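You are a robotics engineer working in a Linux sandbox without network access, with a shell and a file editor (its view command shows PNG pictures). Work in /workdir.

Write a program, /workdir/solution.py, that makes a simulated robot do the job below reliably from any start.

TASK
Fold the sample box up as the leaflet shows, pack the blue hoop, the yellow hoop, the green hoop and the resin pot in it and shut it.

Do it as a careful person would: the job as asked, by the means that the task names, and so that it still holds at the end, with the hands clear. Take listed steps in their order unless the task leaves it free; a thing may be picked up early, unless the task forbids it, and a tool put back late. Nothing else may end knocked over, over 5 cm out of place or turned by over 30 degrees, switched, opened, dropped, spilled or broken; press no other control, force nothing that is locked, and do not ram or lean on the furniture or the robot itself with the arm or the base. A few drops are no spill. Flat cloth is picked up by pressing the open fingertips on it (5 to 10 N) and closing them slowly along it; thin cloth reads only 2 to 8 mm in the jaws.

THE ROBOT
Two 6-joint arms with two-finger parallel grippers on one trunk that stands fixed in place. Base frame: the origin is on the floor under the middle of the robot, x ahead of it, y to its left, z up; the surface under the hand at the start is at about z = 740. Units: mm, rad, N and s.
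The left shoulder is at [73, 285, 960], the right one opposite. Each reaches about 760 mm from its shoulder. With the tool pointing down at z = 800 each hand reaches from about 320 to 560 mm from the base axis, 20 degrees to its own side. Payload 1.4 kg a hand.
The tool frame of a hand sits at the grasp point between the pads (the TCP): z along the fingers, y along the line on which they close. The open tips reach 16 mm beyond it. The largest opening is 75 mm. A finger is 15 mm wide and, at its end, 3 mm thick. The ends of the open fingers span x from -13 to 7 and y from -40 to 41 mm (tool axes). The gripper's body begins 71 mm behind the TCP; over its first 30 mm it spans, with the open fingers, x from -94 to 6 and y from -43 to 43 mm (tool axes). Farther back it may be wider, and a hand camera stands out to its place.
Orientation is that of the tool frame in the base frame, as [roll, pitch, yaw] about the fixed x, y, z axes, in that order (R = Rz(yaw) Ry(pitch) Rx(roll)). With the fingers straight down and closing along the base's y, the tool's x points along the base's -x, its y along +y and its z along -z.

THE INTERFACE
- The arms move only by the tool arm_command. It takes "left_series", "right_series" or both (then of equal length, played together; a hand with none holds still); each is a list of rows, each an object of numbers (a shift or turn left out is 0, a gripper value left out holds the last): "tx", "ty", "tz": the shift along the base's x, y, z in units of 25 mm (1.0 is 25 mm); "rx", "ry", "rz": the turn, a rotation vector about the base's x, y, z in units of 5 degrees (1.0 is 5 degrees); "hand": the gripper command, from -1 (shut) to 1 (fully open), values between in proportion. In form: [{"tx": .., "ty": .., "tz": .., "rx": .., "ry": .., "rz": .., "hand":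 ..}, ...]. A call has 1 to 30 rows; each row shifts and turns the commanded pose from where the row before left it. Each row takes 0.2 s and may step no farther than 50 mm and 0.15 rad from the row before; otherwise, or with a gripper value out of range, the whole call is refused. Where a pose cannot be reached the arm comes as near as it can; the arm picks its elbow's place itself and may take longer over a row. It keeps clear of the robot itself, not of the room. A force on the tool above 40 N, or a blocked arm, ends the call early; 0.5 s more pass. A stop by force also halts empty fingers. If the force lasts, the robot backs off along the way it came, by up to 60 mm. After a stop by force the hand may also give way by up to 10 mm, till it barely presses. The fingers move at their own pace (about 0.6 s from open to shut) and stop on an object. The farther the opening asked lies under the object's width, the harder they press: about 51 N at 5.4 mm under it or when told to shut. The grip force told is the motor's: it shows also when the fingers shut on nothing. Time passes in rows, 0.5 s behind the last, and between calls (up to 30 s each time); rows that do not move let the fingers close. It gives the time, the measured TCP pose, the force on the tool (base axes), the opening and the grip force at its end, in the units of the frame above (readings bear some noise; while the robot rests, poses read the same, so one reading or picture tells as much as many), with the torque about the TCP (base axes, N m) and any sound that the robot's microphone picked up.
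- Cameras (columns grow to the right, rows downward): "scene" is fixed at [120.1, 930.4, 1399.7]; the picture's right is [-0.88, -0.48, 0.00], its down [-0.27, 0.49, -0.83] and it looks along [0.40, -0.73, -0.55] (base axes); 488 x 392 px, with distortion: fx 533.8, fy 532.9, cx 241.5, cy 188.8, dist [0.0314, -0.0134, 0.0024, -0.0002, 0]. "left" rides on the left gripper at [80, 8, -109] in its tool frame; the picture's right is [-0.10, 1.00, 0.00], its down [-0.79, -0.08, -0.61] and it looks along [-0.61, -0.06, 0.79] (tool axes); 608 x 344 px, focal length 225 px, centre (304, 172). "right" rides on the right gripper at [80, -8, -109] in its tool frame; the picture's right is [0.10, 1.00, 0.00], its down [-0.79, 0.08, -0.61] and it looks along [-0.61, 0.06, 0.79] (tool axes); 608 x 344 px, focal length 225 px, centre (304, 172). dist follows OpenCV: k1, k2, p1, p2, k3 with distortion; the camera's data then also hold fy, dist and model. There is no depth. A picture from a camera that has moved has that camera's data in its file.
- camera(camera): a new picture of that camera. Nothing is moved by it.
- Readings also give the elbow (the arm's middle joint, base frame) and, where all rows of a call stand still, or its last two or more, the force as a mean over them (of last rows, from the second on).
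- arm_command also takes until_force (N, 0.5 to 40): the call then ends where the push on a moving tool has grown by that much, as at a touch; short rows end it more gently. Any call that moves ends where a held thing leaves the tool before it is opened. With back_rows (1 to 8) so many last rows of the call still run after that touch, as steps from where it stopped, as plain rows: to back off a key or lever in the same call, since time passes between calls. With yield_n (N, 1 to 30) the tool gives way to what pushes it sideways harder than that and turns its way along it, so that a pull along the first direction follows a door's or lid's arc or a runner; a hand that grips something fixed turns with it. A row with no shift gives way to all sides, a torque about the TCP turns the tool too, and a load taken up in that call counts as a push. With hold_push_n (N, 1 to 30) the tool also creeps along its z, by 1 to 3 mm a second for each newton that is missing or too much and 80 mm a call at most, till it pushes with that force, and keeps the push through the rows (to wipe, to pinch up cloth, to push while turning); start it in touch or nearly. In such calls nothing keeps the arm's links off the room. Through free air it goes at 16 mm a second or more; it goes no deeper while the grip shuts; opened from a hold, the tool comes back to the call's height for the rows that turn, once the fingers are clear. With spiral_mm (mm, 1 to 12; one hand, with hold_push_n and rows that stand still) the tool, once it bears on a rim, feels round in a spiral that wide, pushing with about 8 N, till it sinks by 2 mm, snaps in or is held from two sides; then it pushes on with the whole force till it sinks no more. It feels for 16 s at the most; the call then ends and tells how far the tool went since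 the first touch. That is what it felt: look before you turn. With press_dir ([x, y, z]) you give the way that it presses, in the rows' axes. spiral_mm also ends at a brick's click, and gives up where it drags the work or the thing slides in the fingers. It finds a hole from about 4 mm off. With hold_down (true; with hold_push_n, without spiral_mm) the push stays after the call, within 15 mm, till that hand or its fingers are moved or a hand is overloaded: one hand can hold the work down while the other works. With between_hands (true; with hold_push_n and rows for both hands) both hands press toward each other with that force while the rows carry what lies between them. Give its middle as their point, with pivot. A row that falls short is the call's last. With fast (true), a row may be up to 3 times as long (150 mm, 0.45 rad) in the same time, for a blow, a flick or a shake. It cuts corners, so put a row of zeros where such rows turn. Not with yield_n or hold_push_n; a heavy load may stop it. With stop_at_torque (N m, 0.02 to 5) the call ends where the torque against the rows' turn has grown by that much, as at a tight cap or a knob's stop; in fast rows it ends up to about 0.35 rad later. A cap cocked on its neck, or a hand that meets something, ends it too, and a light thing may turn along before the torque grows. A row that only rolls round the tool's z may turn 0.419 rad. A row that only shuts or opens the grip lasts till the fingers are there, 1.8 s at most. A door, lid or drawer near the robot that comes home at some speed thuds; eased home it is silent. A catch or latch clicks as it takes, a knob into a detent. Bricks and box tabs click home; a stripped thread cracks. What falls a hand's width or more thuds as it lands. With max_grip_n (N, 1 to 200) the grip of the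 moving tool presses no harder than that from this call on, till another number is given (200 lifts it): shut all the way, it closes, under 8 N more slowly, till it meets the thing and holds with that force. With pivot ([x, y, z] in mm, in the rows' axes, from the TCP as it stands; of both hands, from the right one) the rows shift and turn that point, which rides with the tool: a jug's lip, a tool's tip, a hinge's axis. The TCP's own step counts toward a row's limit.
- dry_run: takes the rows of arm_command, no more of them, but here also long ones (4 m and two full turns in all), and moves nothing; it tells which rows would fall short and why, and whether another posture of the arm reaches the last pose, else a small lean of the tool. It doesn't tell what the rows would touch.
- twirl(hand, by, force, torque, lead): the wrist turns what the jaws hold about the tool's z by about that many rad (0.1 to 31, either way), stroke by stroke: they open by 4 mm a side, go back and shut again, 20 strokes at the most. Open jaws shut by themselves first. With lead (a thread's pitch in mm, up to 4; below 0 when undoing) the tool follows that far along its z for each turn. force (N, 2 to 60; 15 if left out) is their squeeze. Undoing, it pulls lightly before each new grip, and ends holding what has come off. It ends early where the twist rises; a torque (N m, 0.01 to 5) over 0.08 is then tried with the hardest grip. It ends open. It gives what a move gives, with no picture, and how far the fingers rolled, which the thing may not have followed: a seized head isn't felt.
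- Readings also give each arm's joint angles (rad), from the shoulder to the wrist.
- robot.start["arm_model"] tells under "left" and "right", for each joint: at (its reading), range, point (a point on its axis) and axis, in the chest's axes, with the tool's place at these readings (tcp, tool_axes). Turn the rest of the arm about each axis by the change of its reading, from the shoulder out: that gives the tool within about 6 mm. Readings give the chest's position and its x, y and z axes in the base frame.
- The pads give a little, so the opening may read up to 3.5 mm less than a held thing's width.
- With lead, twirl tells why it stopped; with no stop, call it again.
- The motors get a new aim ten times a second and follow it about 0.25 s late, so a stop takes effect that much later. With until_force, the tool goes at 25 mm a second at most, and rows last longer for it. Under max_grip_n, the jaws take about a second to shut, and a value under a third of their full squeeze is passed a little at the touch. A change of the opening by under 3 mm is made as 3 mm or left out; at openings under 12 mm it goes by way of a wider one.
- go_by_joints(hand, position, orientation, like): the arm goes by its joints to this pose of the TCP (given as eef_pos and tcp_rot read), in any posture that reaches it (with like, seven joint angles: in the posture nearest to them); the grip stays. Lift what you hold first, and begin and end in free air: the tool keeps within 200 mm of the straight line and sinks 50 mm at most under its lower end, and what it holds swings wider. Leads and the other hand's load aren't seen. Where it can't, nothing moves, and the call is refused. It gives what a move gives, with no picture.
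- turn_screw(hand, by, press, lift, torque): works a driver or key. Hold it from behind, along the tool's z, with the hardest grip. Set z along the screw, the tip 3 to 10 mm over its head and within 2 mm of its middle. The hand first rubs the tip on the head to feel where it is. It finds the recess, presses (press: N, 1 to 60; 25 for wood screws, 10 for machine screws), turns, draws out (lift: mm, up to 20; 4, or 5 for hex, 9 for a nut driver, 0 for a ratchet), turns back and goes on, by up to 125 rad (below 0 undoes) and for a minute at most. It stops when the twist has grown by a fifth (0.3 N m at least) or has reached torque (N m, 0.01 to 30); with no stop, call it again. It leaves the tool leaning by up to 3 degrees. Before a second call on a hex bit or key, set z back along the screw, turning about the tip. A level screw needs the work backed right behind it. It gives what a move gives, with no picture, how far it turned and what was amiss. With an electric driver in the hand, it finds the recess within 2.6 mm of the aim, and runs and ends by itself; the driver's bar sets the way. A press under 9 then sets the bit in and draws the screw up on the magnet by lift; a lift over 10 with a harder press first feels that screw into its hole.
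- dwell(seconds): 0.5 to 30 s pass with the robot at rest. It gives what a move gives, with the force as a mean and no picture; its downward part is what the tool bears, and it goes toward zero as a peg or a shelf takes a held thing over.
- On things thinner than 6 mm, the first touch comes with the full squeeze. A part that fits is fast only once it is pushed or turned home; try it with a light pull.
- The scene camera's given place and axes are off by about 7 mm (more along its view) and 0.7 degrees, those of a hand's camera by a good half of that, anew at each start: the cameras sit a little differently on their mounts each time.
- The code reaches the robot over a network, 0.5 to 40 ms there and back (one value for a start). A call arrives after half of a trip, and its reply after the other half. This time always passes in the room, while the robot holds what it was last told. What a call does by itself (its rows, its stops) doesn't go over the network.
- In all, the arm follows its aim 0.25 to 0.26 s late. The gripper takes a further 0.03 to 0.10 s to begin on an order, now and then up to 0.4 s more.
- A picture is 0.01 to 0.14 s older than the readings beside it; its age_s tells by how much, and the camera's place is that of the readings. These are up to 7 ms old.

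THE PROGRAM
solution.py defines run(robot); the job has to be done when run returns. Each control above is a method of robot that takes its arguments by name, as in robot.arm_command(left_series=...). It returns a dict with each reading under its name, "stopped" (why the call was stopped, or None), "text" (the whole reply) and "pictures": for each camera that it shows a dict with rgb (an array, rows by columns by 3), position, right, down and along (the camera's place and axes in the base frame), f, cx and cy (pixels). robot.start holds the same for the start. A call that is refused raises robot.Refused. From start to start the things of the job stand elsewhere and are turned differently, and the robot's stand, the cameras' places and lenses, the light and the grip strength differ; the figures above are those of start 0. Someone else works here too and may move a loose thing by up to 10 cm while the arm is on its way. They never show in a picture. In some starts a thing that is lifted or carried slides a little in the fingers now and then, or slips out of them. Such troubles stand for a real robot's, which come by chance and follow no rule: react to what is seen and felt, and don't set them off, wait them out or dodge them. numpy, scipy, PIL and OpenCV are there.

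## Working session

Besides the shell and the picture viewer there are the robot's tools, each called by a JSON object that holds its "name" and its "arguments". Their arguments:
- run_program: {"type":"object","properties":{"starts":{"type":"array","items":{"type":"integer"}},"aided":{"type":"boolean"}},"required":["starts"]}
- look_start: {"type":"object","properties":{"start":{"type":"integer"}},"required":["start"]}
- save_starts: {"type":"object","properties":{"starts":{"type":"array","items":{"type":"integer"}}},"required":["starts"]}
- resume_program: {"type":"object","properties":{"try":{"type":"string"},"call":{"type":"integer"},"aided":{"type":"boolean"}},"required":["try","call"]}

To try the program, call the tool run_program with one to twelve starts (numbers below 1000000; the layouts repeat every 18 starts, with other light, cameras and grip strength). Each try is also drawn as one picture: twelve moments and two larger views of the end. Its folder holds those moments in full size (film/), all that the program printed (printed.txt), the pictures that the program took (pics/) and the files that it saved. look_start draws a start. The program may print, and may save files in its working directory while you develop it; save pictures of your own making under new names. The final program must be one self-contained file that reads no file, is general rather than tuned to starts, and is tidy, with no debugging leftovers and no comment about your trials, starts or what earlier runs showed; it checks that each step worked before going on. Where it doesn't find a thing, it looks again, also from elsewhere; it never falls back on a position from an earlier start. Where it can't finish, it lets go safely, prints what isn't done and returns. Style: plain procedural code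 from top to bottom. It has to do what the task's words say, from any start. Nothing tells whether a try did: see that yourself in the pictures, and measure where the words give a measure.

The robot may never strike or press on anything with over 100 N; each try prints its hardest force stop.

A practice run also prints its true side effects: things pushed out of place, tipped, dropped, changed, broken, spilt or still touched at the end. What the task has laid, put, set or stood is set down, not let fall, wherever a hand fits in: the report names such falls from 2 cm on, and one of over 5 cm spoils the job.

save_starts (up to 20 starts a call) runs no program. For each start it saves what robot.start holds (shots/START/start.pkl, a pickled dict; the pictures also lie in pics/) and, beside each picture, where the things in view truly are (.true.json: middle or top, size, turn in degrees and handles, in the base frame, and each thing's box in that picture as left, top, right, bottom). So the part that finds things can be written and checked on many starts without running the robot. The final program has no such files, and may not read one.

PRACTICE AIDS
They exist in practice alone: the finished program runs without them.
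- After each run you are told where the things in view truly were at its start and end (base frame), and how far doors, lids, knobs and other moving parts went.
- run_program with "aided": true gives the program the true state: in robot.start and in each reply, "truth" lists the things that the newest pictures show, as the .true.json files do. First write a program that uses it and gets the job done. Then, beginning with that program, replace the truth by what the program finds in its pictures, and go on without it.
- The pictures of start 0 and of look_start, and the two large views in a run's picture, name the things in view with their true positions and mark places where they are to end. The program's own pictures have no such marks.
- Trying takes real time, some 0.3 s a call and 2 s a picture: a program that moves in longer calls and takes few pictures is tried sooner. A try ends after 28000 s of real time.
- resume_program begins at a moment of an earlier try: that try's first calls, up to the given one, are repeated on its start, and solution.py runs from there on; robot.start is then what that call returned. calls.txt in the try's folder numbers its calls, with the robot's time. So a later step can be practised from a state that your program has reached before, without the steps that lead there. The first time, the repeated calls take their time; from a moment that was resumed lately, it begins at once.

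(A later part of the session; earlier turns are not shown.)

```bash
cd /workdir; cat src/p1.py
```

```text
"""Folds a mailer box from its flat blank, packs three hoops and a pot in it and shuts it.

Lengths are in mm, forces in N, joint angles in rad and all other angles in degrees. The hands' ways are
given in the box's frame: its origin lies on the table under the middle of the box's floor, u points from
the front wall to the lid, v to the left and z up. A waypoint is (fingertip, tool axes[, push[, opening]]).
"""
import contextlib
import itertools
import re

import cv2
import numpy as np
from scipy.ndimage import map_coordinates
from scipy.optimize import least_squares
from scipy.spatial.distance import cdist
from scipy.spatial.transform import Rotation

DEG = np.pi / 180
U, V, UP = np.eye(3)
ZERO = np.zeros(3)
DOWN = np.diag([-1., 1, -1])
TABLE = 740
HANDS = ('left', 'right')
OTHER = {'left': 'right', 'right': 'left'}
SIDE = {'left': 1, 'right': -1}

state = {}


# ---------------------------------------------------------------- geometry

def vec(*values):
    return np.array(values, float)


def unit(vector):
    return vector / np.linalg.norm(vector, axis=-1, keepdims=True)


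def sin(angle):
    return np.sin(angle * DEG)


def cos(angle):
    return np.cos(angle * DEG)


def lean(component):
    """The angle between a unit vector and the plane from which it has this component."""
    return abs(np.arcsin(np.clip(component, -1, 1))) / DEG


def spin(vector):
    """The rotation matrix of a rotation vector in degrees."""
    return Rotation.from_rotvec(vector * DEG).as_matrix()


def spin_of(matrix):
    return Rotation.from_matrix(matrix).as_rotvec() / DEG


def ray(out, angle):
    """The level direction out, raised by the angle."""
    return out * cos(angle) + UP * sin(angle)


def axes_of(closing, along=-UP):
    """Tool axes with the fingers along one direction and closing along another."""
    return np.array([np.cross(closing, along), closing, along]).T


# ---------------------------------------------------------------- the arms

LOW = vec(-2.583, -1.536, .035, -1.536, .035, -2.059)
HIGH = vec(3.019, 2.059, 3.054, 1.536, 3.107, 2.059)
LINKS = vec(20, 264, np.hypot(245, 60), 74)
BEND = np.arctan2(60, 245)
LEAST, MOST = LOW + vec(.03, .03, BEND + .17, .03, .03, .03), HIGH - .03
CUFF_TO_TCP = vec(44, 0, 166.4)
TIP = vec(2.5, 0, 16)
JOINT_LAG = vec(.03, .25, .17, .72, .75, .65) * DEG
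JOINT_STIFFNESS = vec(250, 250, 220, 18, 14, 9) * 1000
CAMERA_PLACE = {hand: vec(80, 7.8 * SIDE[hand], -109.2) for hand in HANDS}
CAMERA_AXES = {hand: spin(spin_of(vec((-.097 * s, -.787, -.609), (.995, -.077 * s, -.06 * s), (0, -.612, .791))))
               for hand, s in SIDE.items()}


def arm_points(hand, q):
    """Shoulder, elbow, wrist and cuff for joint angles of shape (..., 6)."""
    pitch = np.cumsum(q[..., :4] * vec(0, 1, 1, 1), -1) + vec(np.pi / 2, 0, -BEND, 0)
    out, up = np.cumsum(LINKS * np.sin(pitch), -1), np.cumsum(LINKS * np.cos(pitch), -1)
    yaw = -SIDE[hand] * q[..., :1]
    return np.stack([60 + out * np.cos(yaw), 300 * SIDE[hand] + out * np.sin(yaw), 960 + up], -1)


def forward(hand, q):
    """The TCP's pose for these joint angles."""
    s = -SIDE[hand]
    cuff = Rotation.from_euler('ZYX', np.stack([s * q[..., 0], q[..., 1:4].sum(-1), s * (q[..., 4] - np.pi / 2)], -1))
    axes = (cuff * Rotation.from_rotvec(s * q[..., 5:] * UP)).as_matrix()
    return arm_points(hand, q)[..., 3, :] + axes @ CUFF_TO_TCP, axes


def inverse(hand, tcp, axes):
    """The joint angles for poses of the TCP."""
    s = -SIDE[hand]
    cuff = tcp - axes @ CUFF_TO_TCP - vec(60, -300 * s, 960)
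    yaw = np.arctan2(cuff[..., 1], cuff[..., 0])
    ahead = np.cos(yaw)[..., None] * axes[..., 0, :] + np.sin(yaw)[..., None] * axes[..., 1, :]
    aside = np.cos(yaw)[..., None] * axes[..., 1, :] - np.sin(yaw)[..., None] * axes[..., 0, :]
    pitch = np.arctan2(ahead[..., 2], axes[..., 2, 2]) % (2 * np.pi)
    swing = -np.arcsin(np.clip(aside[..., 2], -1, 1))
    along = np.sin(pitch) * ahead[..., 0] + np.cos(pitch) * axes[..., 2, 0]
    roll = np.arctan2(np.cos(swing) * aside[..., 0] + np.sin(swing) * along,
                      np.cos(pitch) * ahead[..., 0] - np.sin(pitch) * axes[..., 2, 0])
    out = np.hypot(cuff[..., 0], cuff[..., 1]) - LINKS[0] - LINKS[3] * np.sin(pitch)
    up = cuff[..., 2] - LINKS[3] * np.cos(pitch)
    upper, fore = LINKS[1:3]
    elbow = np.arccos(np.clip((out ** 2 + up ** 2 - upper ** 2 - fore ** 2) / (2 * upper * fore), -1, 1))
    shoulder = np.arctan2(out, up) - np.arctan2(fore * np.sin(elbow), upper + fore * np.cos(elbow))
    return np.stack([s * yaw, shoulder, elbow + BEND, pitch - shoulder - elbow - BEND, np.pi / 2 + s * swing,
                     s * roll], -1)


def sag(q):
    """How far gravity bends the joints beyond their readings."""
    fore, pitch = q[1] + q[2] - BEND, q[1:4].sum()
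    return DEG * vec(0, 0, -.7 * np.sin(fore), .75 * np.sin(pitch) * np.sin(q[4]), .3 * np.cos(pitch) * np.cos(q[4]), 0)


def true_tool(hand, q, errors):
    """Where the TCP truly is. The errors are those of the joints (6), the base (3) and the camera's mount (6)."""
    tcp, axes = forward(hand, q + errors[:6] * DEG + sag(q))
    return tcp + errors[6:9], axes


def true_camera(hand, q, errors):
    tcp, axes = true_tool(hand, q, errors)
    return tcp + axes @ (CAMERA_PLACE[hand] + errors[12:]), axes @ spin(errors[9:12]) @ CAMERA_AXES[hand]


def fingertip(hand, q):
    """The fingertip's true pose in the base frame at these joint readings."""
    tcp, axes = true_tool(hand, q, state['errors'][hand])
    return tcp + axes @ TIP, axes


def joints_for(hand, tip, axes):
    """The joint readings for such a pose; out of reach, the fingertip keeps its place rather than its attitude."""
    def miss(q):
        place, turned = fingertip(hand, q)
        return np.r_[place - tip, .5 * spin_of(turned @ axes.T)]

    errors = state['errors'][hand]
    q = inverse(hand, tip - axes @ TIP - errors[6:9], axes) - errors[:6] * DEG
    q = q - sag(q - sag(q))
    if (q > LEAST).all() and (q < MOST).all() and q[2] + errors[2] * DEG > BEND + .05:
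        return q
    return least_squares(miss, np.clip(q, LEAST + .001, MOST - .001), bounds=(LEAST, MOST), max_nfev=12).x


def joint_torques(hand, q, push):
    """The joint torques with which the fingertip exerts this force and torque."""
    tcp, axes = forward(hand, q + np.vstack([np.zeros(6), np.eye(6) * 1e-5]))
    tip = tcp + axes @ TIP
    return np.c_[tip[1:] - tip[0], spin_of(axes[1:] @ axes[0].T) * DEG] @ push / 1e-5


# ---------------------------------------------------------------- moving

def to_base(point, axes):
    origin, frame = state['box']
    return origin + frame @ point, frame @ axes


def to_box(point, axes):
    origin, frame = state['box']
    return (point - origin) @ frame, frame.T @ axes


def reading(hand):
    reply = state['reply']
    return vec(*reply[hand + '_eef_pos']), Rotation.from_euler('xyz', reply[hand + '_tcp_rot']).as_matrix()


def opening_of(hand):
    return state['reply'][hand + '_opening']


def measured(hand):
    return fingertip(hand, inverse(hand, *reading(hand)))


def where(hand):
    return to_box(*measured(hand))


def aim_of(hand):
    return to_box(*state[hand]['aim'])


def restart(hand):
    """Takes the measured pose as the commanded one, as the robot does after a stop."""
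    state[hand] = {'command': reading(hand), 'aim': measured(hand), 'push': np.zeros(6), 'lag': np.zeros(6)}


def command(**arguments):
    reply = state['reply'] = state['robot'].arm_command(**arguments)
    if re.search(r'heard.*click', reply['text']):
        note_lock()
    return reply


def gripper_value(opening):
    return float(np.clip(opening / 37.5 - 1, -1, 1))


def grip(hand, opening, force=200):
    """Opens or shuts the fingers and gives the opening they come to."""
    command(**{hand + '_series': [{'hand': gripper_value(opening)}]}, max_grip_n=force)
    return opening_of(hand)


def subdivide(hand, way, step, turn):
    """Cuts a way into small steps in the base frame."""
    (tip, axes), push, opening = state[hand]['aim'], state[hand]['push'], opening_of(hand)
    steps = []
    for point in way:
        new_tip, new_axes = to_base(*point[:2])
        new_push = np.r_[point[2] if len(point) > 2 else ZERO, ZERO][:6]
        new_push = (new_push.reshape(2, 3) @ state['box'][1].T).ravel()
        new_opening = point[3] if len(point) > 3 else opening
        twist = spin_of(new_axes @ axes.T)
        count = 1 + int(max(np.linalg.norm(new_tip - tip) / step, np.linalg.norm(twist) / turn,
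                            np.linalg.norm((new_push - push)[:3]) / 4))
        for k in np.arange(1, count + 1) / count:
            steps.append((tip + (new_tip - tip) * k, spin(twist * k) @ axes, push + (new_push - push) * k,
                          opening + (new_opening - opening) * k if len(point) > 3 else None))
        tip, axes, push, opening = new_tip, new_axes, new_push, new_opening
    return steps


def row_for(hand, tip, axes, push, opening):
    """The next row. It leads the soft joints by their friction and by what the push bends them."""
    arm = state[hand]
    q = joints_for(hand, tip, axes)
    arm['lag'] = np.clip(arm['lag'] + (q - joints_for(hand, *arm['aim'])) / (.25 * DEG), -1, 1)
    q = q + JOINT_LAG * arm['lag'] + joint_torques(hand, q, push) / JOINT_STIFFNESS
    tcp, turned = forward(hand, np.clip(q, LOW + vec(0, 0, BEND, 0, 0, 0) + .005, HIGH - .005))
    shift, twist = tcp - arm['command'][0], spin_of(turned @ arm['command'][1].T)
    scale = 1 / max(1, np.linalg.norm(shift) / 49, np.linalg.norm(twist) / 8.4)
    arm.update(command=(arm['command'][0] + shift * scale, spin(twist * scale) @ arm['command'][1]),
               aim=(tip, axes), push=push)
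    row = dict(zip(('tx', 'ty', 'tz', 'rx', 'ry', 'rz'), map(float, np.r_[shift / 25, twist / 5] * scale)))
    return row if opening is None else dict(row, hand=gripper_value(opening))


def drive(ways, step=25, turn=5.2, opening=None, settle=False, **options):
    """Moves one hand or both along their ways, and raises an error where they are held up.

    An opening is asked for in the first row. With settle the way ends in free air, and what the joints fall
    short there is made up for from then on.
    """
    steps = {hand: subdivide(hand, way, step, turn) for hand, way in ways.items()}
    count, done, shortfalls = max(map(len, steps.values())), 0, 0
    while done < count:
        series = {}
        for hand in ways:
            points = (steps[hand] + steps[hand][-1:] * count)[done:min(count, done + 30)]
            series[hand + '_series'] = rows = [row_for(hand, *point) for point in points]
            if opening is not None and not done:
                rows[0]['hand'] = gripper_value(opening)
        reply = command(**series, **options)
        stop = reply['stopped'] or ''
        short = [hand for hand in ways if hand + ' hand out of reach' in reply['text']]
        missed = max([np.linalg.norm(reading(hand)[0] - state[hand]['command'][0]) for hand in short], default=0)
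        for hand in HANDS:
            if hand in ways and "row's line" in stop:
                state[hand]['command'][0][2], state[hand]['aim'][0][2] = reading(hand)[0][2], measured(hand)[0][2]
            elif stop and (hand in ways or hand + ' hand' in stop) or hand in short:
                restart(hand)
            elif stop:
                renew_push(hand)
        released = re.search(r'row (\d+).*left the tool', stop)
        last_row = released or re.search(r'hand out of reach\D*(\d+)', reply['text'])
        shortfalls += missed > 30
        if 'as was asked' in stop:
            return
        if shortfalls > 2 or stop and not released and "row's line" not in stop:
            raise RuntimeError(f'the arm was held up ({stop or "out of reach"})')
        done += max(1, int(last_row[1])) if last_row else 30
        if missed > 30:
            done = min(done, count - 1)
    for hand in ways if settle else ():
        make_up(hand)


def make_up(hand):
    """Makes up for what a hand in free air is off its aim, once it has come to rest."""
    wanted, told = forward(hand, joints_for(hand, *state[hand]['aim'])), state[hand]['command']
    read = wanted
    for _ in range(5):
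        before, read = read, reading(hand)
        if np.linalg.norm(read[0] - before[0]) < (14 if before is wanted else 3):
            break
        state['reply'] = state['robot'].dwell(seconds=.7)
    state[hand]['command'] = (told[0] + .7 * (read[0] - wanted[0]), spin(.7 * spin_of(read[1] @ wanted[1].T)) @ told[1])


def go(hand, way, **options):
    drive({hand: way}, **options)


def renew_push(hand):
    """Makes a resting hand press again where a stop of the other one has ended its push."""
    push = state[hand]['push'][:3]
    if push @ (push / 2 + state['reply'][hand + '_wrist_force']) > 0:
        restart(hand)
        go(hand, [(*where(hand), push @ state['box'][1])])


def parking_pose(hand):
    return to_box(vec(300, 330 * SIDE[hand], 930), DOWN)


def joint_way(hand, goal, detour):
    """The poses of a way by the joints that bends toward the parking pose and is never under its lower end."""
    start = aim_of(hand)
    first, last, parked = (joints_for(hand, *to_base(*pose)) for pose in (start, goal, parking_pose(hand)))
    shares = np.linspace(0, 1, 41)[:, None]
    straight = first + (last - first) * shares
    joints = straight + detour * np.sin(np.pi * shares) * (parked - straight)
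    tcp, axes = forward(hand, joints)
    pace = np.max([abs(np.diff(joints, axis=0)).max(1) / .11, np.linalg.norm(np.diff(tcp, axis=0), axis=1) / 35,
                   np.linalg.norm(spin_of(axes[1:] @ axes[:-1].swapaxes(1, 2)), axis=1) / 6.5], 0)
    pace, way = np.r_[0, np.cumsum(pace)], []
    for share in np.linspace(0, pace[-1], int(pace[-1]) + 2)[1:-1]:
        tip, axes = to_box(*fingertip(hand, vec(*[np.interp(share, pace, column) for column in joints.T])))
        way.append((vec(tip[0], tip[1], max(tip[2], min(start[0][2], goal[0][2]))), axes))
    return way + [goal]


def travel(hand, tip, axes, opening=None):
    """Goes by the joints to a pose in free air, round the other arm."""
    def gap(way):
        own = room_taken(hand, way, 75)
        return (cdist(own[:, :3], other[:, :3]) - own[:, 3:] - other[:, 3]).min()

    other = room_taken(OTHER[hand], [aim_of(OTHER[hand])], opening_of(OTHER[hand]))
    enough = min(30, gap([aim_of(hand), (tip, axes)]) - 3)
    ways = []
    for swing, tuck in sorted(itertools.product((0, .3, -.3, .6, -.6, 1), (0, .3, .6, 1)), key=np.linalg.norm):
        ways.append(joint_way(hand, (tip, axes), vec(swing, tuck, tuck, tuck, tuck, 0)))
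        if gap(ways[-1]) >= enough:
            break
    way = max(ways, key=gap)
    options = {} if opening is None else {'opening': opening, 'max_grip_n': 200}
    go(hand, way, step=45, turn=8, settle=True, **options)


def rise(hand, height):
    tip, axes = aim_of(hand)
    if tip[2] < height - 20:
        go(hand, [(vec(tip[0], tip[1], height), axes)])


def hover(hand, tip, axes, opening=None, height=75):
    """Brings the hand over a pose, above the walls of the box."""
    rise(hand, min(height, 75))
    travel(hand, vec(tip[0], tip[1], height), axes, opening)


def park(hand):
    """Takes the hand out of the other's way."""
    if np.linalg.norm(aim_of(hand)[0] - parking_pose(hand)[0]) > 30:
        rise(hand, 110)
        travel(hand, *parking_pose(hand))


def touch(hand, tip, axes):
    """Lowers the fingertip until it meets something and gives how far above this pose that was."""
    go(hand, [(tip + UP * 8, axes)], step=15, settle=True)
    go(hand, [(tip - UP * 6, axes)], step=3, until_force=3)
    return where(hand)[0][2] - tip[2]


def let_go(hand, height=75):
    """Takes a pressing fingertip off, straight up from where it has got to."""
    tip, axes = where(hand)
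    go(hand, [(tip + UP * 5, axes), (vec(tip[0], tip[1], height), axes)], step=15, settle=True)


def draw_back(hand):
    """Sets down what the fingers hold, opens them a little and draws them back along themselves."""
    tip, axes = where(hand)
    if opening_of(hand) > 14 and state['reply'][hand + '_grip_force'] > 4:
        go(hand, [(tip * (1, 1, 0), axes)], step=5, until_force=3)
    tip, axes = where(hand)
    if tip[2] < 70:
        grip(hand, opening_of(hand) + 12)
        go(hand, [(tip + unit(UP - axes[:, 2]) * (85 - tip[2]), axes)], step=12, settle=True)


def withdraw():
    """Takes both hands off the work and parks them; one that the other holds up goes second."""
    for move in (draw_back, park):
        for hand in sorted(HANDS, key=lambda hand: -where(hand)[0][2]) * 2:
            if np.linalg.norm(state[hand]['command'][0] - reading(hand)[0]) > 60:
                restart(hand)
            with contextlib.suppress(RuntimeError):
                move(hand)


# ---------------------------------------------------------------- choosing a way

TIP_CORNERS = vec((-4.5, -2, 0), (-4.5, 2, 0), (4, -2, 0), (4, 2, 0))
STIFF_LINE = unit(CUFF_TO_TCP + TIP)
GRID_ORIGIN, GRID_STEP, GRID_SIZE = vec(0, -500, 700), 10, (80, 100, 65)
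ATTITUDES = np.array([spin(vec(sin(way), -cos(way), 0) * tilt) @ spin(UP * roll) @ DOWN
                      for tilt in range(0, 61, 5)
                      for way in np.linspace(0, 360, max(1, int(sin(tilt) * 72)), endpoint=False)
                      for roll in range(0, 360, 10)])


def overhang(axes, direction):
    """How far the end of the shut fingers stands out from the fingertip in this direction."""
    return (TIP_CORNERS @ axes.T @ direction).max()


def hand_spheres(opening):
    """Spheres (x, y, z, radius) that fill the fingers, the gripper and its camera, from the fingertip."""
    spheres = []
    for back in (8, 18, 30, 44, 58, 72, 87):
        radius = 1 + .1 * back
        spheres += [(x, s * (opening / 2 + radius), 16 - back, radius) for s in (1, -1)
                    for x in np.linspace(6.5 - radius, radius - 2 - .95 * back, 2 + back // 22)]
    spheres += [(x, y, -88, 18) for x in (-78, -44, -10) for y in (-36, 0, 36)]
    spheres += [(-44, 0, -120, 36), (-44, 0, -166, 36), (80, 0, -109, 22), (50, 0, -115, 12), (22, 0, -118, 12)]
    return vec(*spheres) - np.r_[TIP, 0]


def postures(hand, tips, axes, opening=None):
    """For poses in the box's frame: how far the joints are from their limits, or the arm's spheres."""
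    (origin, frame), errors = state['box'], state['errors'][hand]
    tips, axes = origin + tips @ frame.T, frame @ axes
    q = inverse(hand, tips - axes @ TIP - errors[6:9], axes) - errors[:6] * DEG
    if opening is None:
        return np.minimum(np.minimum(q - LOW, HIGH - q).min(-1), (q[..., 2] - BEND) / 2 - .1)
    shape, joints = hand_spheres(opening), arm_points(hand, q) + errors[6:9]
    share = np.maximum(0, 1 - abs(np.r_[0:1:.2, 1:2:1 / 6, 2, 2.5][:, None] - np.arange(4)))
    wrist, cuff = joints[..., 2:3, :], joints[..., 3:, :]
    across_arm = np.cross(UP, joints[..., :1, :] - vec(60, 300 * SIDE[hand], 960) - errors[6:9])
    motor = cuff + unit(np.cross(cuff - wrist, across_arm)) * vec([38], [74])
    centres = np.concatenate([tips[..., None, :] + shape[:, :3] @ axes.swapaxes(-1, -2), share @ joints, motor], -2)
    radii = np.r_[shape[:, 3], [38] * (len(share) - 2), 48, 42, 34, 34]
    return np.concatenate([centres, np.broadcast_to(radii[:, None], centres.shape[:-1] + (1,))], -1)


def room_taken(hand, way, opening=0):
    """The spheres that the arm fills along a way."""
    return postures(hand, vec(*[p[0] for p in way]), vec(*[p[1] for p in way]), opening).reshape(-1, 4)


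def obstacles(*spheres):
    """A grid of the distances from these spheres, up to 90 mm."""
    grid = np.full(GRID_SIZE, 90.)
    for *centre, radius in np.vstack(spheres):
        cell, reach = (centre - GRID_ORIGIN) / GRID_STEP, (radius + 90) / GRID_STEP
        window = tuple(map(slice, *np.clip([cell - reach, cell + reach + 1], 0, GRID_SIZE).astype(int)))
        x, y, z = ((index - middle) ** 2 for index, middle in zip(np.ogrid[window], cell))
        grid[window] = np.minimum(grid[window], np.sqrt(x + y + z) * GRID_STEP - radius)
    return grid


def cheapest(hand, tips, axes, costs, avoid=None, opening=0, margin=.15, room=15):
    """Of n ways, as tips (n, k, 3) and axes (n, k, 3, 3), the cheapest: its cost and its index.

    Coming near a joint limit, the table, the robot's stand or the obstacles to avoid adds to the cost.
    """
    shape = (len(costs), max(tips.shape[-2], axes.shape[-3]), 3)
    tips, axes = np.broadcast_to(tips, shape), np.broadcast_to(axes, shape + (3,))
    spare = postures(hand, tips, axes).min(1)
    costs = costs + 300 * np.maximum(0, margin - spare) + 1000 * (spare < 0)
    best = (np.inf, 0)
    for some in np.array_split(np.argsort(costs), 1 + len(costs) // 100):
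        if costs[some[0]] > best[0]:
            break
        spheres = postures(hand, tips[some], axes[some], opening).reshape(len(some), -1, 4)
        x, _, z, radius = spheres.transpose(2, 0, 1)
        gaps = np.minimum(z - TABLE, np.hypot(np.maximum(0, x - 170), np.maximum(0, z - 852)))
        gaps = np.where(radius > 9.9, gaps, np.inf)
        if avoid is not None:
            cells = ((spheres[..., :3] - GRID_ORIGIN) / GRID_STEP).transpose(2, 0, 1)
            gaps = np.minimum(gaps, map_coordinates(avoid, cells, order=1, cval=90))
        gaps = (gaps - radius).min(1)
        total = costs[some] + 2 * np.maximum(0, room - gaps) + 3 * np.maximum(0, 8 - gaps)
        best = min(best, (total.min(), some[total.argmin()]))
    return best


def choose(hands, options, make_way, cost, **limits):
    """Tries the hands with every combination of options; gives the best's cost, hand, options and way."""
    combinations = list(itertools.product(*options))
    ways = [make_way(*combination) for combination in combinations]
    tips, axes = (vec(*[[point[i] for point in way] for way in ways]) for i in (0, 1))
    costs = vec(*[cost(*combination) for combination in combinations])
    (total, index), hand = min((cheapest(hand, tips, axes, costs, **limits), hand) for hand in hands)
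    return total, hand, combinations[index], ways[index]
```

```bash
cd /workdir; cat src/p2.py
```

```text
# ---------------------------------------------------------------- the box

CARD = 2.8


def mirrored(*half):
    return [*half, *[(u, -v) for u, v in reversed(half)]]


def lay_out_panels():
    """Each panel's parent, a point of its crease, the way out from there and its outline in the flat blank."""
    panels = {
        'floor': (None, (0, 0), U, mirrored((-69.1, 86.5), (69, 86.5))),
        'front wall': ('floor', (-69.1, 0), -U, mirrored((-117, 87.5), (-69.1, 87.5))),
        'wall top': ('front wall', (-117, 0), -U, mirrored((-123.8, 83.5), (-117, 83.5))),
        'inner wall': ('wall top', (-123.8, 0), -U, mirrored((-171.3, 80.7), (-123.8, 83.5))),
        'back wall': ('floor', (69, 0), U, mirrored((69, 87), (117.4, 87))),
        'lid': ('back wall', (117.4, 0), U, mirrored((117.4, 83), (245.4, 83))),
        'lid flap': ('lid', (245.4, 0), U, mirrored((245.4, 77), (284.2, 65)))}
    for side, s in SIDE.items():
        for name, parent, crease, out, outline in (
                ('tab', 'inner wall', (-171.3, 0), -U, ((-171.3, 29), (-174.3, 31), (-174.3, 64), (-171.3, 66))),
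                ('side', 'floor', (0, 86.5), V * s, ((-67, 86.5), (-67, 135), (67, 135), (67, 86.5))),
                ('front ear', side + ' side', (-65.7, 0), -U,
                 ((-65.7, 90), (-126, 90), (-126, 122.5), (-104.5, 133), (-65.7, 133))),
                ('back ear', side + ' side', (65.7, 0), U,
                 ((65.7, 90), (120.7, 90), (120.7, 122.5), (101, 133), (65.7, 133))),
                ('lid wing', 'lid', (195, 81.7), V * s,
                 ((124, 81.7), (125.5, 92), (130, 98.5), (145, 110.5), (166, 122), (222.5, 122), (237.5, 81.7)))):
            panels[f'{side} {name}'] = (parent, vec(*crease) * (1, s), out, vec(*outline) * (1, s))
    return {name: (parent, vec(*crease, CARD / 2), out, vec(*[(u, v, CARD / 2) for u, v in outline]))
            for name, (parent, crease, out, outline) in panels.items()}


def rim_of(corners):
    """Points every 4 mm round a polygon, and the rim's direction at each, which is zero at the corners."""
    points, directions = [], []
    for start, end in zip(corners, np.roll(corners, -1, 0)):
        shares = np.linspace(0, 1, 1 + int(np.linalg.norm(end - start) / 4), endpoint=False)[:, None]
        points.append(start + (end - start) * shares)
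        directions.append(unit(end - start) * (shares > 0))
    return np.vstack(points), np.vstack(directions)


PANELS = lay_out_panels()
RIMS = {name: rim_of(panel[3]) for name, panel in PANELS.items()}
FLAT = dict.fromkeys(PANELS, 0.)
FRONT = ('front wall', 'wall top', 'inner wall')
LOCKED = dict.fromkeys((*FRONT, 'left side', 'right side', 'left front ear', 'right front ear'), 90.)


def lineage(name):
    return [] if name is None else [name] + lineage(PANELS[name][0])


def panel_poses(angles):
    """For each panel, the shift and the turn that take it from the flat blank to its folded place."""
    poses = {None: (ZERO, np.eye(3))}
    for name, (parent, crease, out, _) in PANELS.items():
        shift, turn = poses[parent]
        folded = turn @ spin(np.cross(out, UP) * angles[name])
        poses[name] = (shift + turn @ crease - folded @ crease, folded)
    return poses


def set_box(x, y, yaw):
    state['box'] = (vec(x, y, TABLE), spin(UP * yaw))


def box_pose():
    origin, frame = state['box']
    return vec(origin[0], origin[1], np.arctan2(frame[1, 0], frame[0, 0]) / DEG)


# ---------------------------------------------------------------- seeing

def prepare(camera, picture):
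    """A picture with its camera's pose and with maps of its light and of where it shows card (1) or none (-1)."""
    rgb, focal, centre = picture['rgb'], picture['f'], vec(picture['cx'], picture['cy'])
    if 'dist' in picture:
        lens = vec((focal, 0, centre[0]), (0, picture['fy'], centre[1]), (0, 0, 1))
        rgb = cv2.undistort(rgb, lens, vec(*picture['dist']), None, lens * vec(1, focal / picture['fy'], 1))
    axes = spin(spin_of(vec(picture['right'], picture['down'], picture['along']).T))
    view = {'focal': focal, 'centre': centre, 'pose': (vec(*picture['position']), axes)}
    if camera in HANDS:
        tool = axes @ CAMERA_AXES[camera].T
        view['joints'] = inverse(camera, view['pose'][0] - tool @ CAMERA_PLACE[camera], tool)
        view['pose'] = true_camera(camera, view['joints'], state['errors'][camera])
    rgb = cv2.GaussianBlur(rgb.astype(np.float32), (0, 0), .7)
    if camera not in state['white']:
        state['white'][camera] = np.median(rgb[rgb[..., 2] >= np.percentile(rgb[..., 2], 85)], 0)
    rgb = view['rgb'] = rgb / state['white'][camera]
    light = view['light'] = rgb.mean(2)
    tint = view['tint'] = (rgb[..., 0] - rgb[..., 2]) / (3 * light + .15)
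    card = np.clip((tint - .055) / .035, -1, 1)
    view['card'] = card * (light > np.where(card > 0, .15, .42)) * (tint < .22)
    return view


def take(camera):
    return prepare(camera, state['robot'].camera(camera=camera)['pictures'][camera])


def project(view, pose, points):
    """The pixels of points for a camera of this pose; those behind it lie far outside the picture."""
    local = (points - pose[0]) @ pose[1]
    return view['centre'] + view['focal'] * local[..., :2] / np.maximum(local[..., 2:], 5)


def pixel_values(image, pixels):
    return map_coordinates(image, [pixels[..., 1], pixels[..., 0]], order=1, cval=0)


def outline(view, pose, angles):
    """The box's outline as the camera sees it: its points, their panels and the outward normals in the picture."""
    height, width = view['light'].shape
    mask = np.zeros((2 * height, 2 * width), np.uint8)
    poses, faces, tangents, owners = panel_poses(angles), [], [], []
    for name, (points, directions) in RIMS.items():
        shift, turn = poses[name]
        both = shift + (points[:, None] + vec(UP, -UP) * CARD / 2) @ turn.T
        ahead = (both[:, 0] - pose[0]) @ pose[1][:, 2] > 15
        if ahead.any():
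            corners = (project(view, pose, both[ahead]).reshape(-1, 2) * 32).astype(np.int32)
            cv2.fillConvexPoly(mask, cv2.convexHull(corners), 1, shift=4)
        keep = ahead & directions.any(1)
        faces.append(both[keep])
        tangents.append(directions[keep] @ turn.T)
        owners += [name] * keep.sum()
    faces, tangents = np.vstack(faces), np.vstack(tangents)
    pixels = project(view, pose, faces)
    along = project(view, pose, faces[:, 0] + tangents) - pixels[:, 0]
    normals = unit(along[:, ::-1] * (1, -1) + 1e-9)
    faces, pixels, normals = np.vstack([faces] * 2), np.vstack([pixels] * 2), np.vstack([normals, -normals])
    outer = np.arange(len(faces)), np.einsum('nfk,nk->nf', pixels, normals).argmax(1)
    covered = pixel_values(mask, 2 * (pixels[outer][:, None] + normals[:, None] * vec(-1.5, 1, 2.5, 4.5)[:, None]))
    free = (covered == (1, 0, 0, 0)).all(1)
    return faces[outer][free], np.array(owners * 2)[free], normals[free], mask[::2, ::2]


def edge_offsets(view, pixels, normals, reach):
    """How far along the normals card gives way to the table, and for which pixels it does so within reach."""
    offsets = np.arange(-reach - 3, reach + 3.1, .5)
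    lines = pixels[:, None] + normals[:, None] * offsets[:, None]
    card, light, tint = (pixel_values(view[key], lines) for key in ('card', 'light', 'tint'))
    colour = tint * (light + .05)
    drop = (colour[:, 4:-8] - colour[:, 8:-4]) * (card[:, :-12] > .3) * (card[:, 12:] < -.3)
    peak = np.clip(drop.argmax(1), 1, drop.shape[1] - 2)
    before, at, after = (drop[np.arange(len(peak)), peak + k] for k in (-1, 0, 1))
    found = (at > .015) & (at >= before) & (at >= after)
    return offsets[peak + 6] + .25 * (before - after) / np.minimum(before - 2 * at + after, -1e-5), found


def fit_box(view, pose, angles, pivot, spread, bends, reaches):
    """Fits the box's outline to a picture; gives the camera's pose in the box's frame, the angles and the support.

    The box may turn about the pivot and shift, with the spread as standard deviations, and its creases may
    give by the bends. The support is the number of outline points on an edge, and their share.
    """
    spread = np.r_[spread, list(bends.values())]
    change, fitted, turned = np.zeros(len(spread)), pose, dict(angles)
    for reach in reaches:
        points, owners, normals, _ = outline(view, fitted, turned)
        pixels = project(view, fitted, points)
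        offsets, found = edge_offsets(view, pixels, normals, reach)
        inward = ((pixels - view['centre']) * normals).sum(1) / view['focal']
        depth = (points - fitted[0]) @ fitted[1][:, 2]
        slope = np.c_[normals, -inward] @ fitted[1].T * (view['focal'] / depth)[:, None]
        columns, poses = [np.cross(points - pivot, slope) * DEG, slope], panel_poses(turned)
        for name in bends:
            (shift, turn), (_, crease, out, _) = poses[name], PANELS[name]
            moved = np.isin(owners, [other for other in PANELS if name in lineage(other)])
            columns.append(np.cross(points - shift - turn @ crease, slope) @ turn @ np.cross(out, UP) * DEG * moved)
        slopes, step = np.column_stack(columns), 0 * change
        for _ in range(4):
            weighted = slopes.T * found / (1 + ((offsets - slopes @ step) / (.3 + reach / 6)) ** 2) / (1 + reach / 2)
            step = np.linalg.solve(weighted @ slopes + np.diag(spread ** -2), weighted @ offsets - change / spread ** 2)
        change += step
        back = spin(-change[:3])
        fitted = (pivot + back @ (pose[0] - pivot - change[3:6]), back @ pose[1])
        turned.update({name: angles[name] + bend for name, bend in zip(bends, change[6:])})
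    beside = pixel_values(view['card'], pixels[:, None] + normals[:, None] * vec(-3, 3)[:, None])
    support = (found & (abs(offsets) < 1.5)).sum()
    return fitted, turned, (support, support / max(1, support, (abs(beside) > .3).all(1).sum()))


def search(view, image, inside, outside, around, reach, step, turns):
    """The place (x, y, yaw) round a given one at which a shape has the image high inside and low outside."""
    shifts = np.arange(-reach, reach + .1, step)
    places = vec(*itertools.product(around[0] + shifts, around[1] + shifts, [TABLE]))
    image, best = cv2.GaussianBlur(image, (0, 0), 1.5), (-np.inf,)
    for yaw in around[2] + turns:
        pixels = project(view, view['pose'], places[:, None] + np.vstack([inside, outside]) @ spin(UP * yaw).T)
        values = cv2.remap(image, pixels.astype(np.float32), None, cv2.INTER_NEAREST)
        scores = values[:, :len(inside)].mean(1) - values[:, len(inside):].mean(1)
        best = max(best, (scores.max(), *places[scores.argmax(), :2], yaw))
    return vec(*best[1:])


def search_box(view, reach, step, turns):
    """Looks for the box, folded as it is, round the place where it was."""
    above = {'focal': 400, 'centre': vec(300, 300), 'light': np.zeros((600, 600))}
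    eye = to_box(*view['pose'])[0]
    pose = (eye, axes_of(unit(np.cross(U, U * 55 - eye)), unit(U * 55 - eye)))
    above['focal'] = np.linalg.norm(eye - U * 55) * .8
    points, _, normals, _ = outline(above, pose, state['angles'])
    points, aside = points[::4], normals[::4] @ pose[1][:, :2].T
    sight = points - eye
    aside = unit(aside - sight * aside[:, 2:] / sight[:, 2:]) * (4 + .6 * step)
    set_box(*search(view, view['card'], points - aside, points + aside, box_pose(), reach, step, turns))


def fit_flat(view):
    """The pose of the camera over the flat blank, from the picture alone, or None."""
    pose = to_box(*view['pose'])
    pivot = pose[0] + pose[1][:, 2] * 150
    pose, _, (count, share) = fit_box(view, pose, FLAT, pivot, vec(4, 4, 4, 25, 25, 25), {},
                                      (30, 30, 20, 20, 12, 8, 5, 3, 3, 3))
    return pose if count > 70 and share > .75 else None


def fingertips(view):
    """The pixels of the open fingers' tips, in a hand's own picture."""
    tips = []
    for left in (215, 335):
        patch = cv2.resize(view['light'][125:185, left:left + 60], None, fx=4, fy=4)
        dark = patch < (np.percentile(patch[-20:], 8) + min(np.median(patch[:20]), .7)) / 2
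        dark = cv2.morphologyEx(dark.astype(np.uint8), cv2.MORPH_OPEN, np.ones((7, 7)))
        count, labels, stats, _ = cv2.connectedComponentsWithStats(dark)
        if count < 2:
            return np.full((2, 2), np.nan)
        rows, columns = np.nonzero(labels == 1 + stats[1:, cv2.CC_STAT_AREA].argmax())
        tips.append((left + (columns[rows < rows.min() + 14].mean() + .5) / 4 - .5, 124.5 + rows.min() / 4))
    return vec(*tips)


def solve_errors(sightings):
    """Finds the errors of both arms and the blank's place that best explain the views of the blank."""
    tip_corners = vec((6.5, -39.4, 16), (6.5, 39.4, 16))
    usual = np.r_[[3] * 6, [10] * 3, [.5] * 3, [4] * 3]

    def misfits(guess):
        set_box(*guess[:3])
        out = []
        for hand, errors in zip(HANDS, guess[3:].reshape(2, -1)):
            out.append(errors / usual)
            for view in sightings[hand]:
                (place, axes), seen = to_box(*true_camera(hand, view['joints'], errors)), view['seen']
                out += [spin_of(seen[1] @ axes.T) / .3, place - seen[0] + 150 * (axes - seen[1])[:, 2]]
            if sightings[hand]:
                mount = (CAMERA_PLACE[hand] + errors[12:], spin(errors[9:12]) @ CAMERA_AXES[hand])
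                tips = np.nanmedian([view['tips'] for view in sightings[hand]], 0)
                out.append(np.nan_to_num(project(sightings[hand][0], mount, tip_corners) - tips).ravel() / .4)
        return np.concatenate(out)

    guess = np.r_[box_pose(), state['errors']['left'], state['errors']['right']]
    guess = least_squares(misfits, guess, loss='soft_l1', f_scale=2, x_scale=np.r_[10, 10, 2, usual, usual],
                          max_nfev=15).x
    set_box(*guess[:3])
    for hand, errors in zip(HANDS, guess[3:].reshape(2, -1)):
        q = joints_for(hand, *state[hand]['aim'])
        state['errors'][hand] = errors
        state[hand]['aim'] = fingertip(hand, q)


def viewpoints(hand, count):
    """Joint readings at which the hand's camera sees the blank well, as unlike each other as can be."""
    random = np.random.default_rng(0)
    axes = ATTITUDES[random.integers(len(ATTITUDES), size=6000)]
    tips = random.uniform((-130, -130, 60), (130, 130, 110), (len(axes), 3))
    eyes, sights = tips + axes @ (CAMERA_PLACE[hand] - TIP), axes @ CAMERA_AXES[hand]
    corners = np.vstack([PANELS[name][3] for name in PANELS if 'ear' in name or 'wing' in name or 'wall' in name])
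    local = (corners - eyes[:, None]) @ sights
    x, y = local[..., 0] / np.maximum(local[..., 2], 1), local[..., 1] / np.maximum(local[..., 2], 1)
    shown = ((abs(x) < 1.3) & (y > -.72) & (y < np.where(abs(x) < .7, 0, .3))).mean(1)
    good = (lean(axes[:, 2, 2]) > 52) & (postures(hand, tips[:, None], axes[:, None])[:, 0] > .12)
    spheres = postures(hand, tips, axes, 75)
    good &= ((spheres[..., 0] - spheres[..., 3] > 175) | (spheres[..., 2] - spheres[..., 3] > 870)).all(1)
    other = room_taken(OTHER[hand], [aim_of(OTHER[hand])], 75)
    for *centre, radius in other[other[:, 3] > 17]:
        good &= (np.linalg.norm(spheres[..., :3] - centre, axis=-1) - spheres[..., 3] > radius + 30).all(1)
    good &= shown >= min(.6, np.percentile(shown[good], 60))
    joints = vec(*[joints_for(hand, *to_base(*pose)) for pose in zip(tips[good], axes[good])])
    spread = joints * (1, 1.5, 1, 1.5, 1.5, .6)
    chosen = [int(np.argmax(shown[good] - .3 * np.linalg.norm(spread - spread.mean(0), axis=1)))]
    while len(chosen) < count:
        chosen.append(cdist(spread, spread[chosen]).min(1).argmax())
    return joints[chosen[:1] + sorted(chosen[1:], key=lambda index: joints[index, 5])]


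def find_blank():
    """Finds the flat blank and measures on it how the arms and their cameras differ from their readings."""
    sightings = {hand: [] for hand in HANDS}
    first = {camera: prepare(camera, picture) for camera, picture in state['robot'].start['pictures'].items()}
    search_box(first['scene'], 260, 13, np.arange(0, 360, 5))
    for hand in HANDS:
        park(OTHER[hand])
        for q in viewpoints(hand, 9):
            travel(hand, *to_box(*fingertip(hand, q)), 75)
            view, before = take(hand), state['box']
            if len(sightings[hand]) < 2:
                search_box(view, 72, 8, np.arange(-12, 13, 3))
            view.update(seen=fit_flat(view), tips=fingertips(view))
            state['box'] = before
            if view['seen']:
                sightings[hand].append(view)
                solve_errors(sightings)
        if len(sightings[hand]) < 5:
            raise RuntimeError('the flat blank was not found')
    state['first x'] = box_pose()[0]
    park('right')


def rim_contrast(view, pose, angles, name):
    """How sharply the light changes across a panel's free edges, which also shows them in front of other card."""
    name = name.replace('wall top', 'inner wall')
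    (points, directions), (_, crease, out, _), (shift, turn) = RIMS[name], PANELS[name], panel_poses(angles)[name]
    free = directions.any(1) & ((points - crease) @ out > 12)
    pixels, ahead = (project(view, pose, shift + (points + directions * k)[free] @ turn.T) for k in (0, 1))
    lines = pixels[:, None] + unit((ahead - pixels)[:, None, ::-1] * (1, -1) + 1e-9) * np.arange(-3, 4)[:, None]
    light, card = pixel_values(view['light'], lines[:, 1:-1]), pixel_values(view['card'], lines)
    seen = (card.max(1) > .5) & (abs(card[:, [0, -1]]) > .3).all(1)
    return np.where(seen, np.minimum(abs(np.diff(np.log(light + .05))).sum(1), .5), .1).mean()


def likeliest_angle(view, pose, angles, name):
    """The angle of a panel that best fits the card and the edges in the picture; in doubt, the expected one."""
    def score(angle):
        trial = {**angles, name: angle}
        cover = (outline(view, pose, trial)[3] * view['card']).sum()
        return cover + 2500 * rim_contrast(view, pose, trial, name) - 2 * abs(angle - angles[name])

    return max(range(-60 if 'ear' in name else 0, 103 if 'wing' in name else 130, 3), key=score)


def expect(angles):
    """Notes the angles that panels should have come to; the next look tells whether they have."""
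    state['angles'].update(angles)
    state['doubtful'] = [*dict.fromkeys([*state['doubtful'], *angles])]


def note_lock():
    """Notes that the tabs are home, which holds the front wall, the sides and their front ears square."""
    state['angles'].update(LOCKED)
    state.update(locked=LOCKED, doubtful=[name for name in state['doubtful'] if name not in LOCKED])


def look(hand):
    """Measures the box's place and angles with a hand's camera; the doubtful panels may be at any angle."""
    view, before, doubtful = take(hand), state['box'], state['doubtful']
    spread = vec(.4, .4, 3, 8, 8, 1.5)
    bends = {name: 4 for name, angle in state['angles'].items()
             if (angle or name in doubtful) and name not in state['locked']}
    for reach, step, turn in ((0, 0, 0), (36, 6, 12), (130, 10, 45)):
        state['box'] = before
        if reach:
            search_box(view, reach, step, np.arange(-turn, turn + 1, 3))
        tip, angles = where(hand)[0], dict(state['angles'])
        pose = fit_box(view, to_box(*view['pose']), angles, tip, spread, {}, (14, 10, 6))[0]
        for name in doubtful:
            angles[name] = likeliest_angle(view, pose, angles, name)
        pose, angles, (count, share) = fit_box(view, pose, angles, tip, spread, bends, (8, 5, 3, 3))
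        state['support'] = count, share
        if count > 35 and share > .65:
            frame, tip = view['pose'][1] @ pose[1].T, measured(hand)[0]
            yaw = np.arctan2(frame[1, 0], frame[0, 0]) / DEG
            set_box(*(tip - spin(UP * yaw) @ (pose[0] + (tip - view['pose'][0]) @ frame))[:2], yaw)
            state.update(angles=angles, doubtful=[])
            return True
    state['box'] = before
    return False


def viewpoint(hands, target, distance, direction=-UP):
    """The hand and its pose from which the camera best looks at a point in this direction, past the fingers."""
    plans = []
    for hand in hands:
        sights = ATTITUDES @ CAMERA_AXES[hand] @ unit(vec(0, -.3, 1))
        tips = target - distance * sights - ATTITUDES @ (CAMERA_PLACE[hand] - TIP)
        costs = 90 - lean(sights @ direction) + 8 * np.linalg.norm(ATTITUDES - aim_of(hand)[1], axis=(1, 2))
        cost, index = cheapest(hand, tips[:, None], ATTITUDES[:, None], costs, margin=.1)
        plans.append((cost, hand, tips[index], ATTITUDES[index]))
    return min(plans, key=lambda plan: plan[0])[1:]


def view_from_above(hand, target, distance):
    park(OTHER[hand])
    _, tip, axes = viewpoint([hand], target, distance)
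    rise(hand, min(tip[2], 90))
    travel(hand, tip, axes, 75)


def observe(hand):
    """Looks at the box from where the hand is and, where that isn't enough, from elsewhere."""
    if look(hand):
        return
    for target, distance in ((U * 20, 330), (U * 70, 400), (-U * 30, 400)):
        view_from_above(hand, target, distance)
        if look(hand):
            return
    raise RuntimeError('the box was lost from sight')


BOARD = vec(80, 85, 8)


def match_board(view, around, reach, step, turns):
    """The place of the grey board in a picture, near a given one."""
    grey = np.clip((.76 - view['light']) / .08, -1, 1) * (view['light'] > .36)
    grey = np.where(view['card'] > .5, -1, grey).astype(np.float32)
    square = rim_of(vec((-80, -80, 0), (-80, 80, 0), (80, 80, 0), (80, -80, 0)))[0][::4] / 80
    inside, outside = (square * (BOARD + margin) + UP * BOARD[2] for margin in (-2 - step * .7, 2 + step * .7))
    return search(view, grey, inside, outside, around, reach, step, turns)


def find_board():
    """Finds the board with the things, to the right of the blank, so that the box can be kept clear of it."""
    board = box_pose() * (1, 1, 0) - (0, 270, 0)
    for reach, step, turns in ((180, 12, np.arange(0, 90, 9)), (60, 6, np.arange(0, 180, 6))):
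        view_from_above('right', to_box(vec(*board[:2], TABLE), DOWN)[0], 380)
        view = take('right')
        board = match_board(view, board, reach, step, turns)
    state['board'] = match_board(view, board, 8, 2, np.arange(-4, 5, 2))
```

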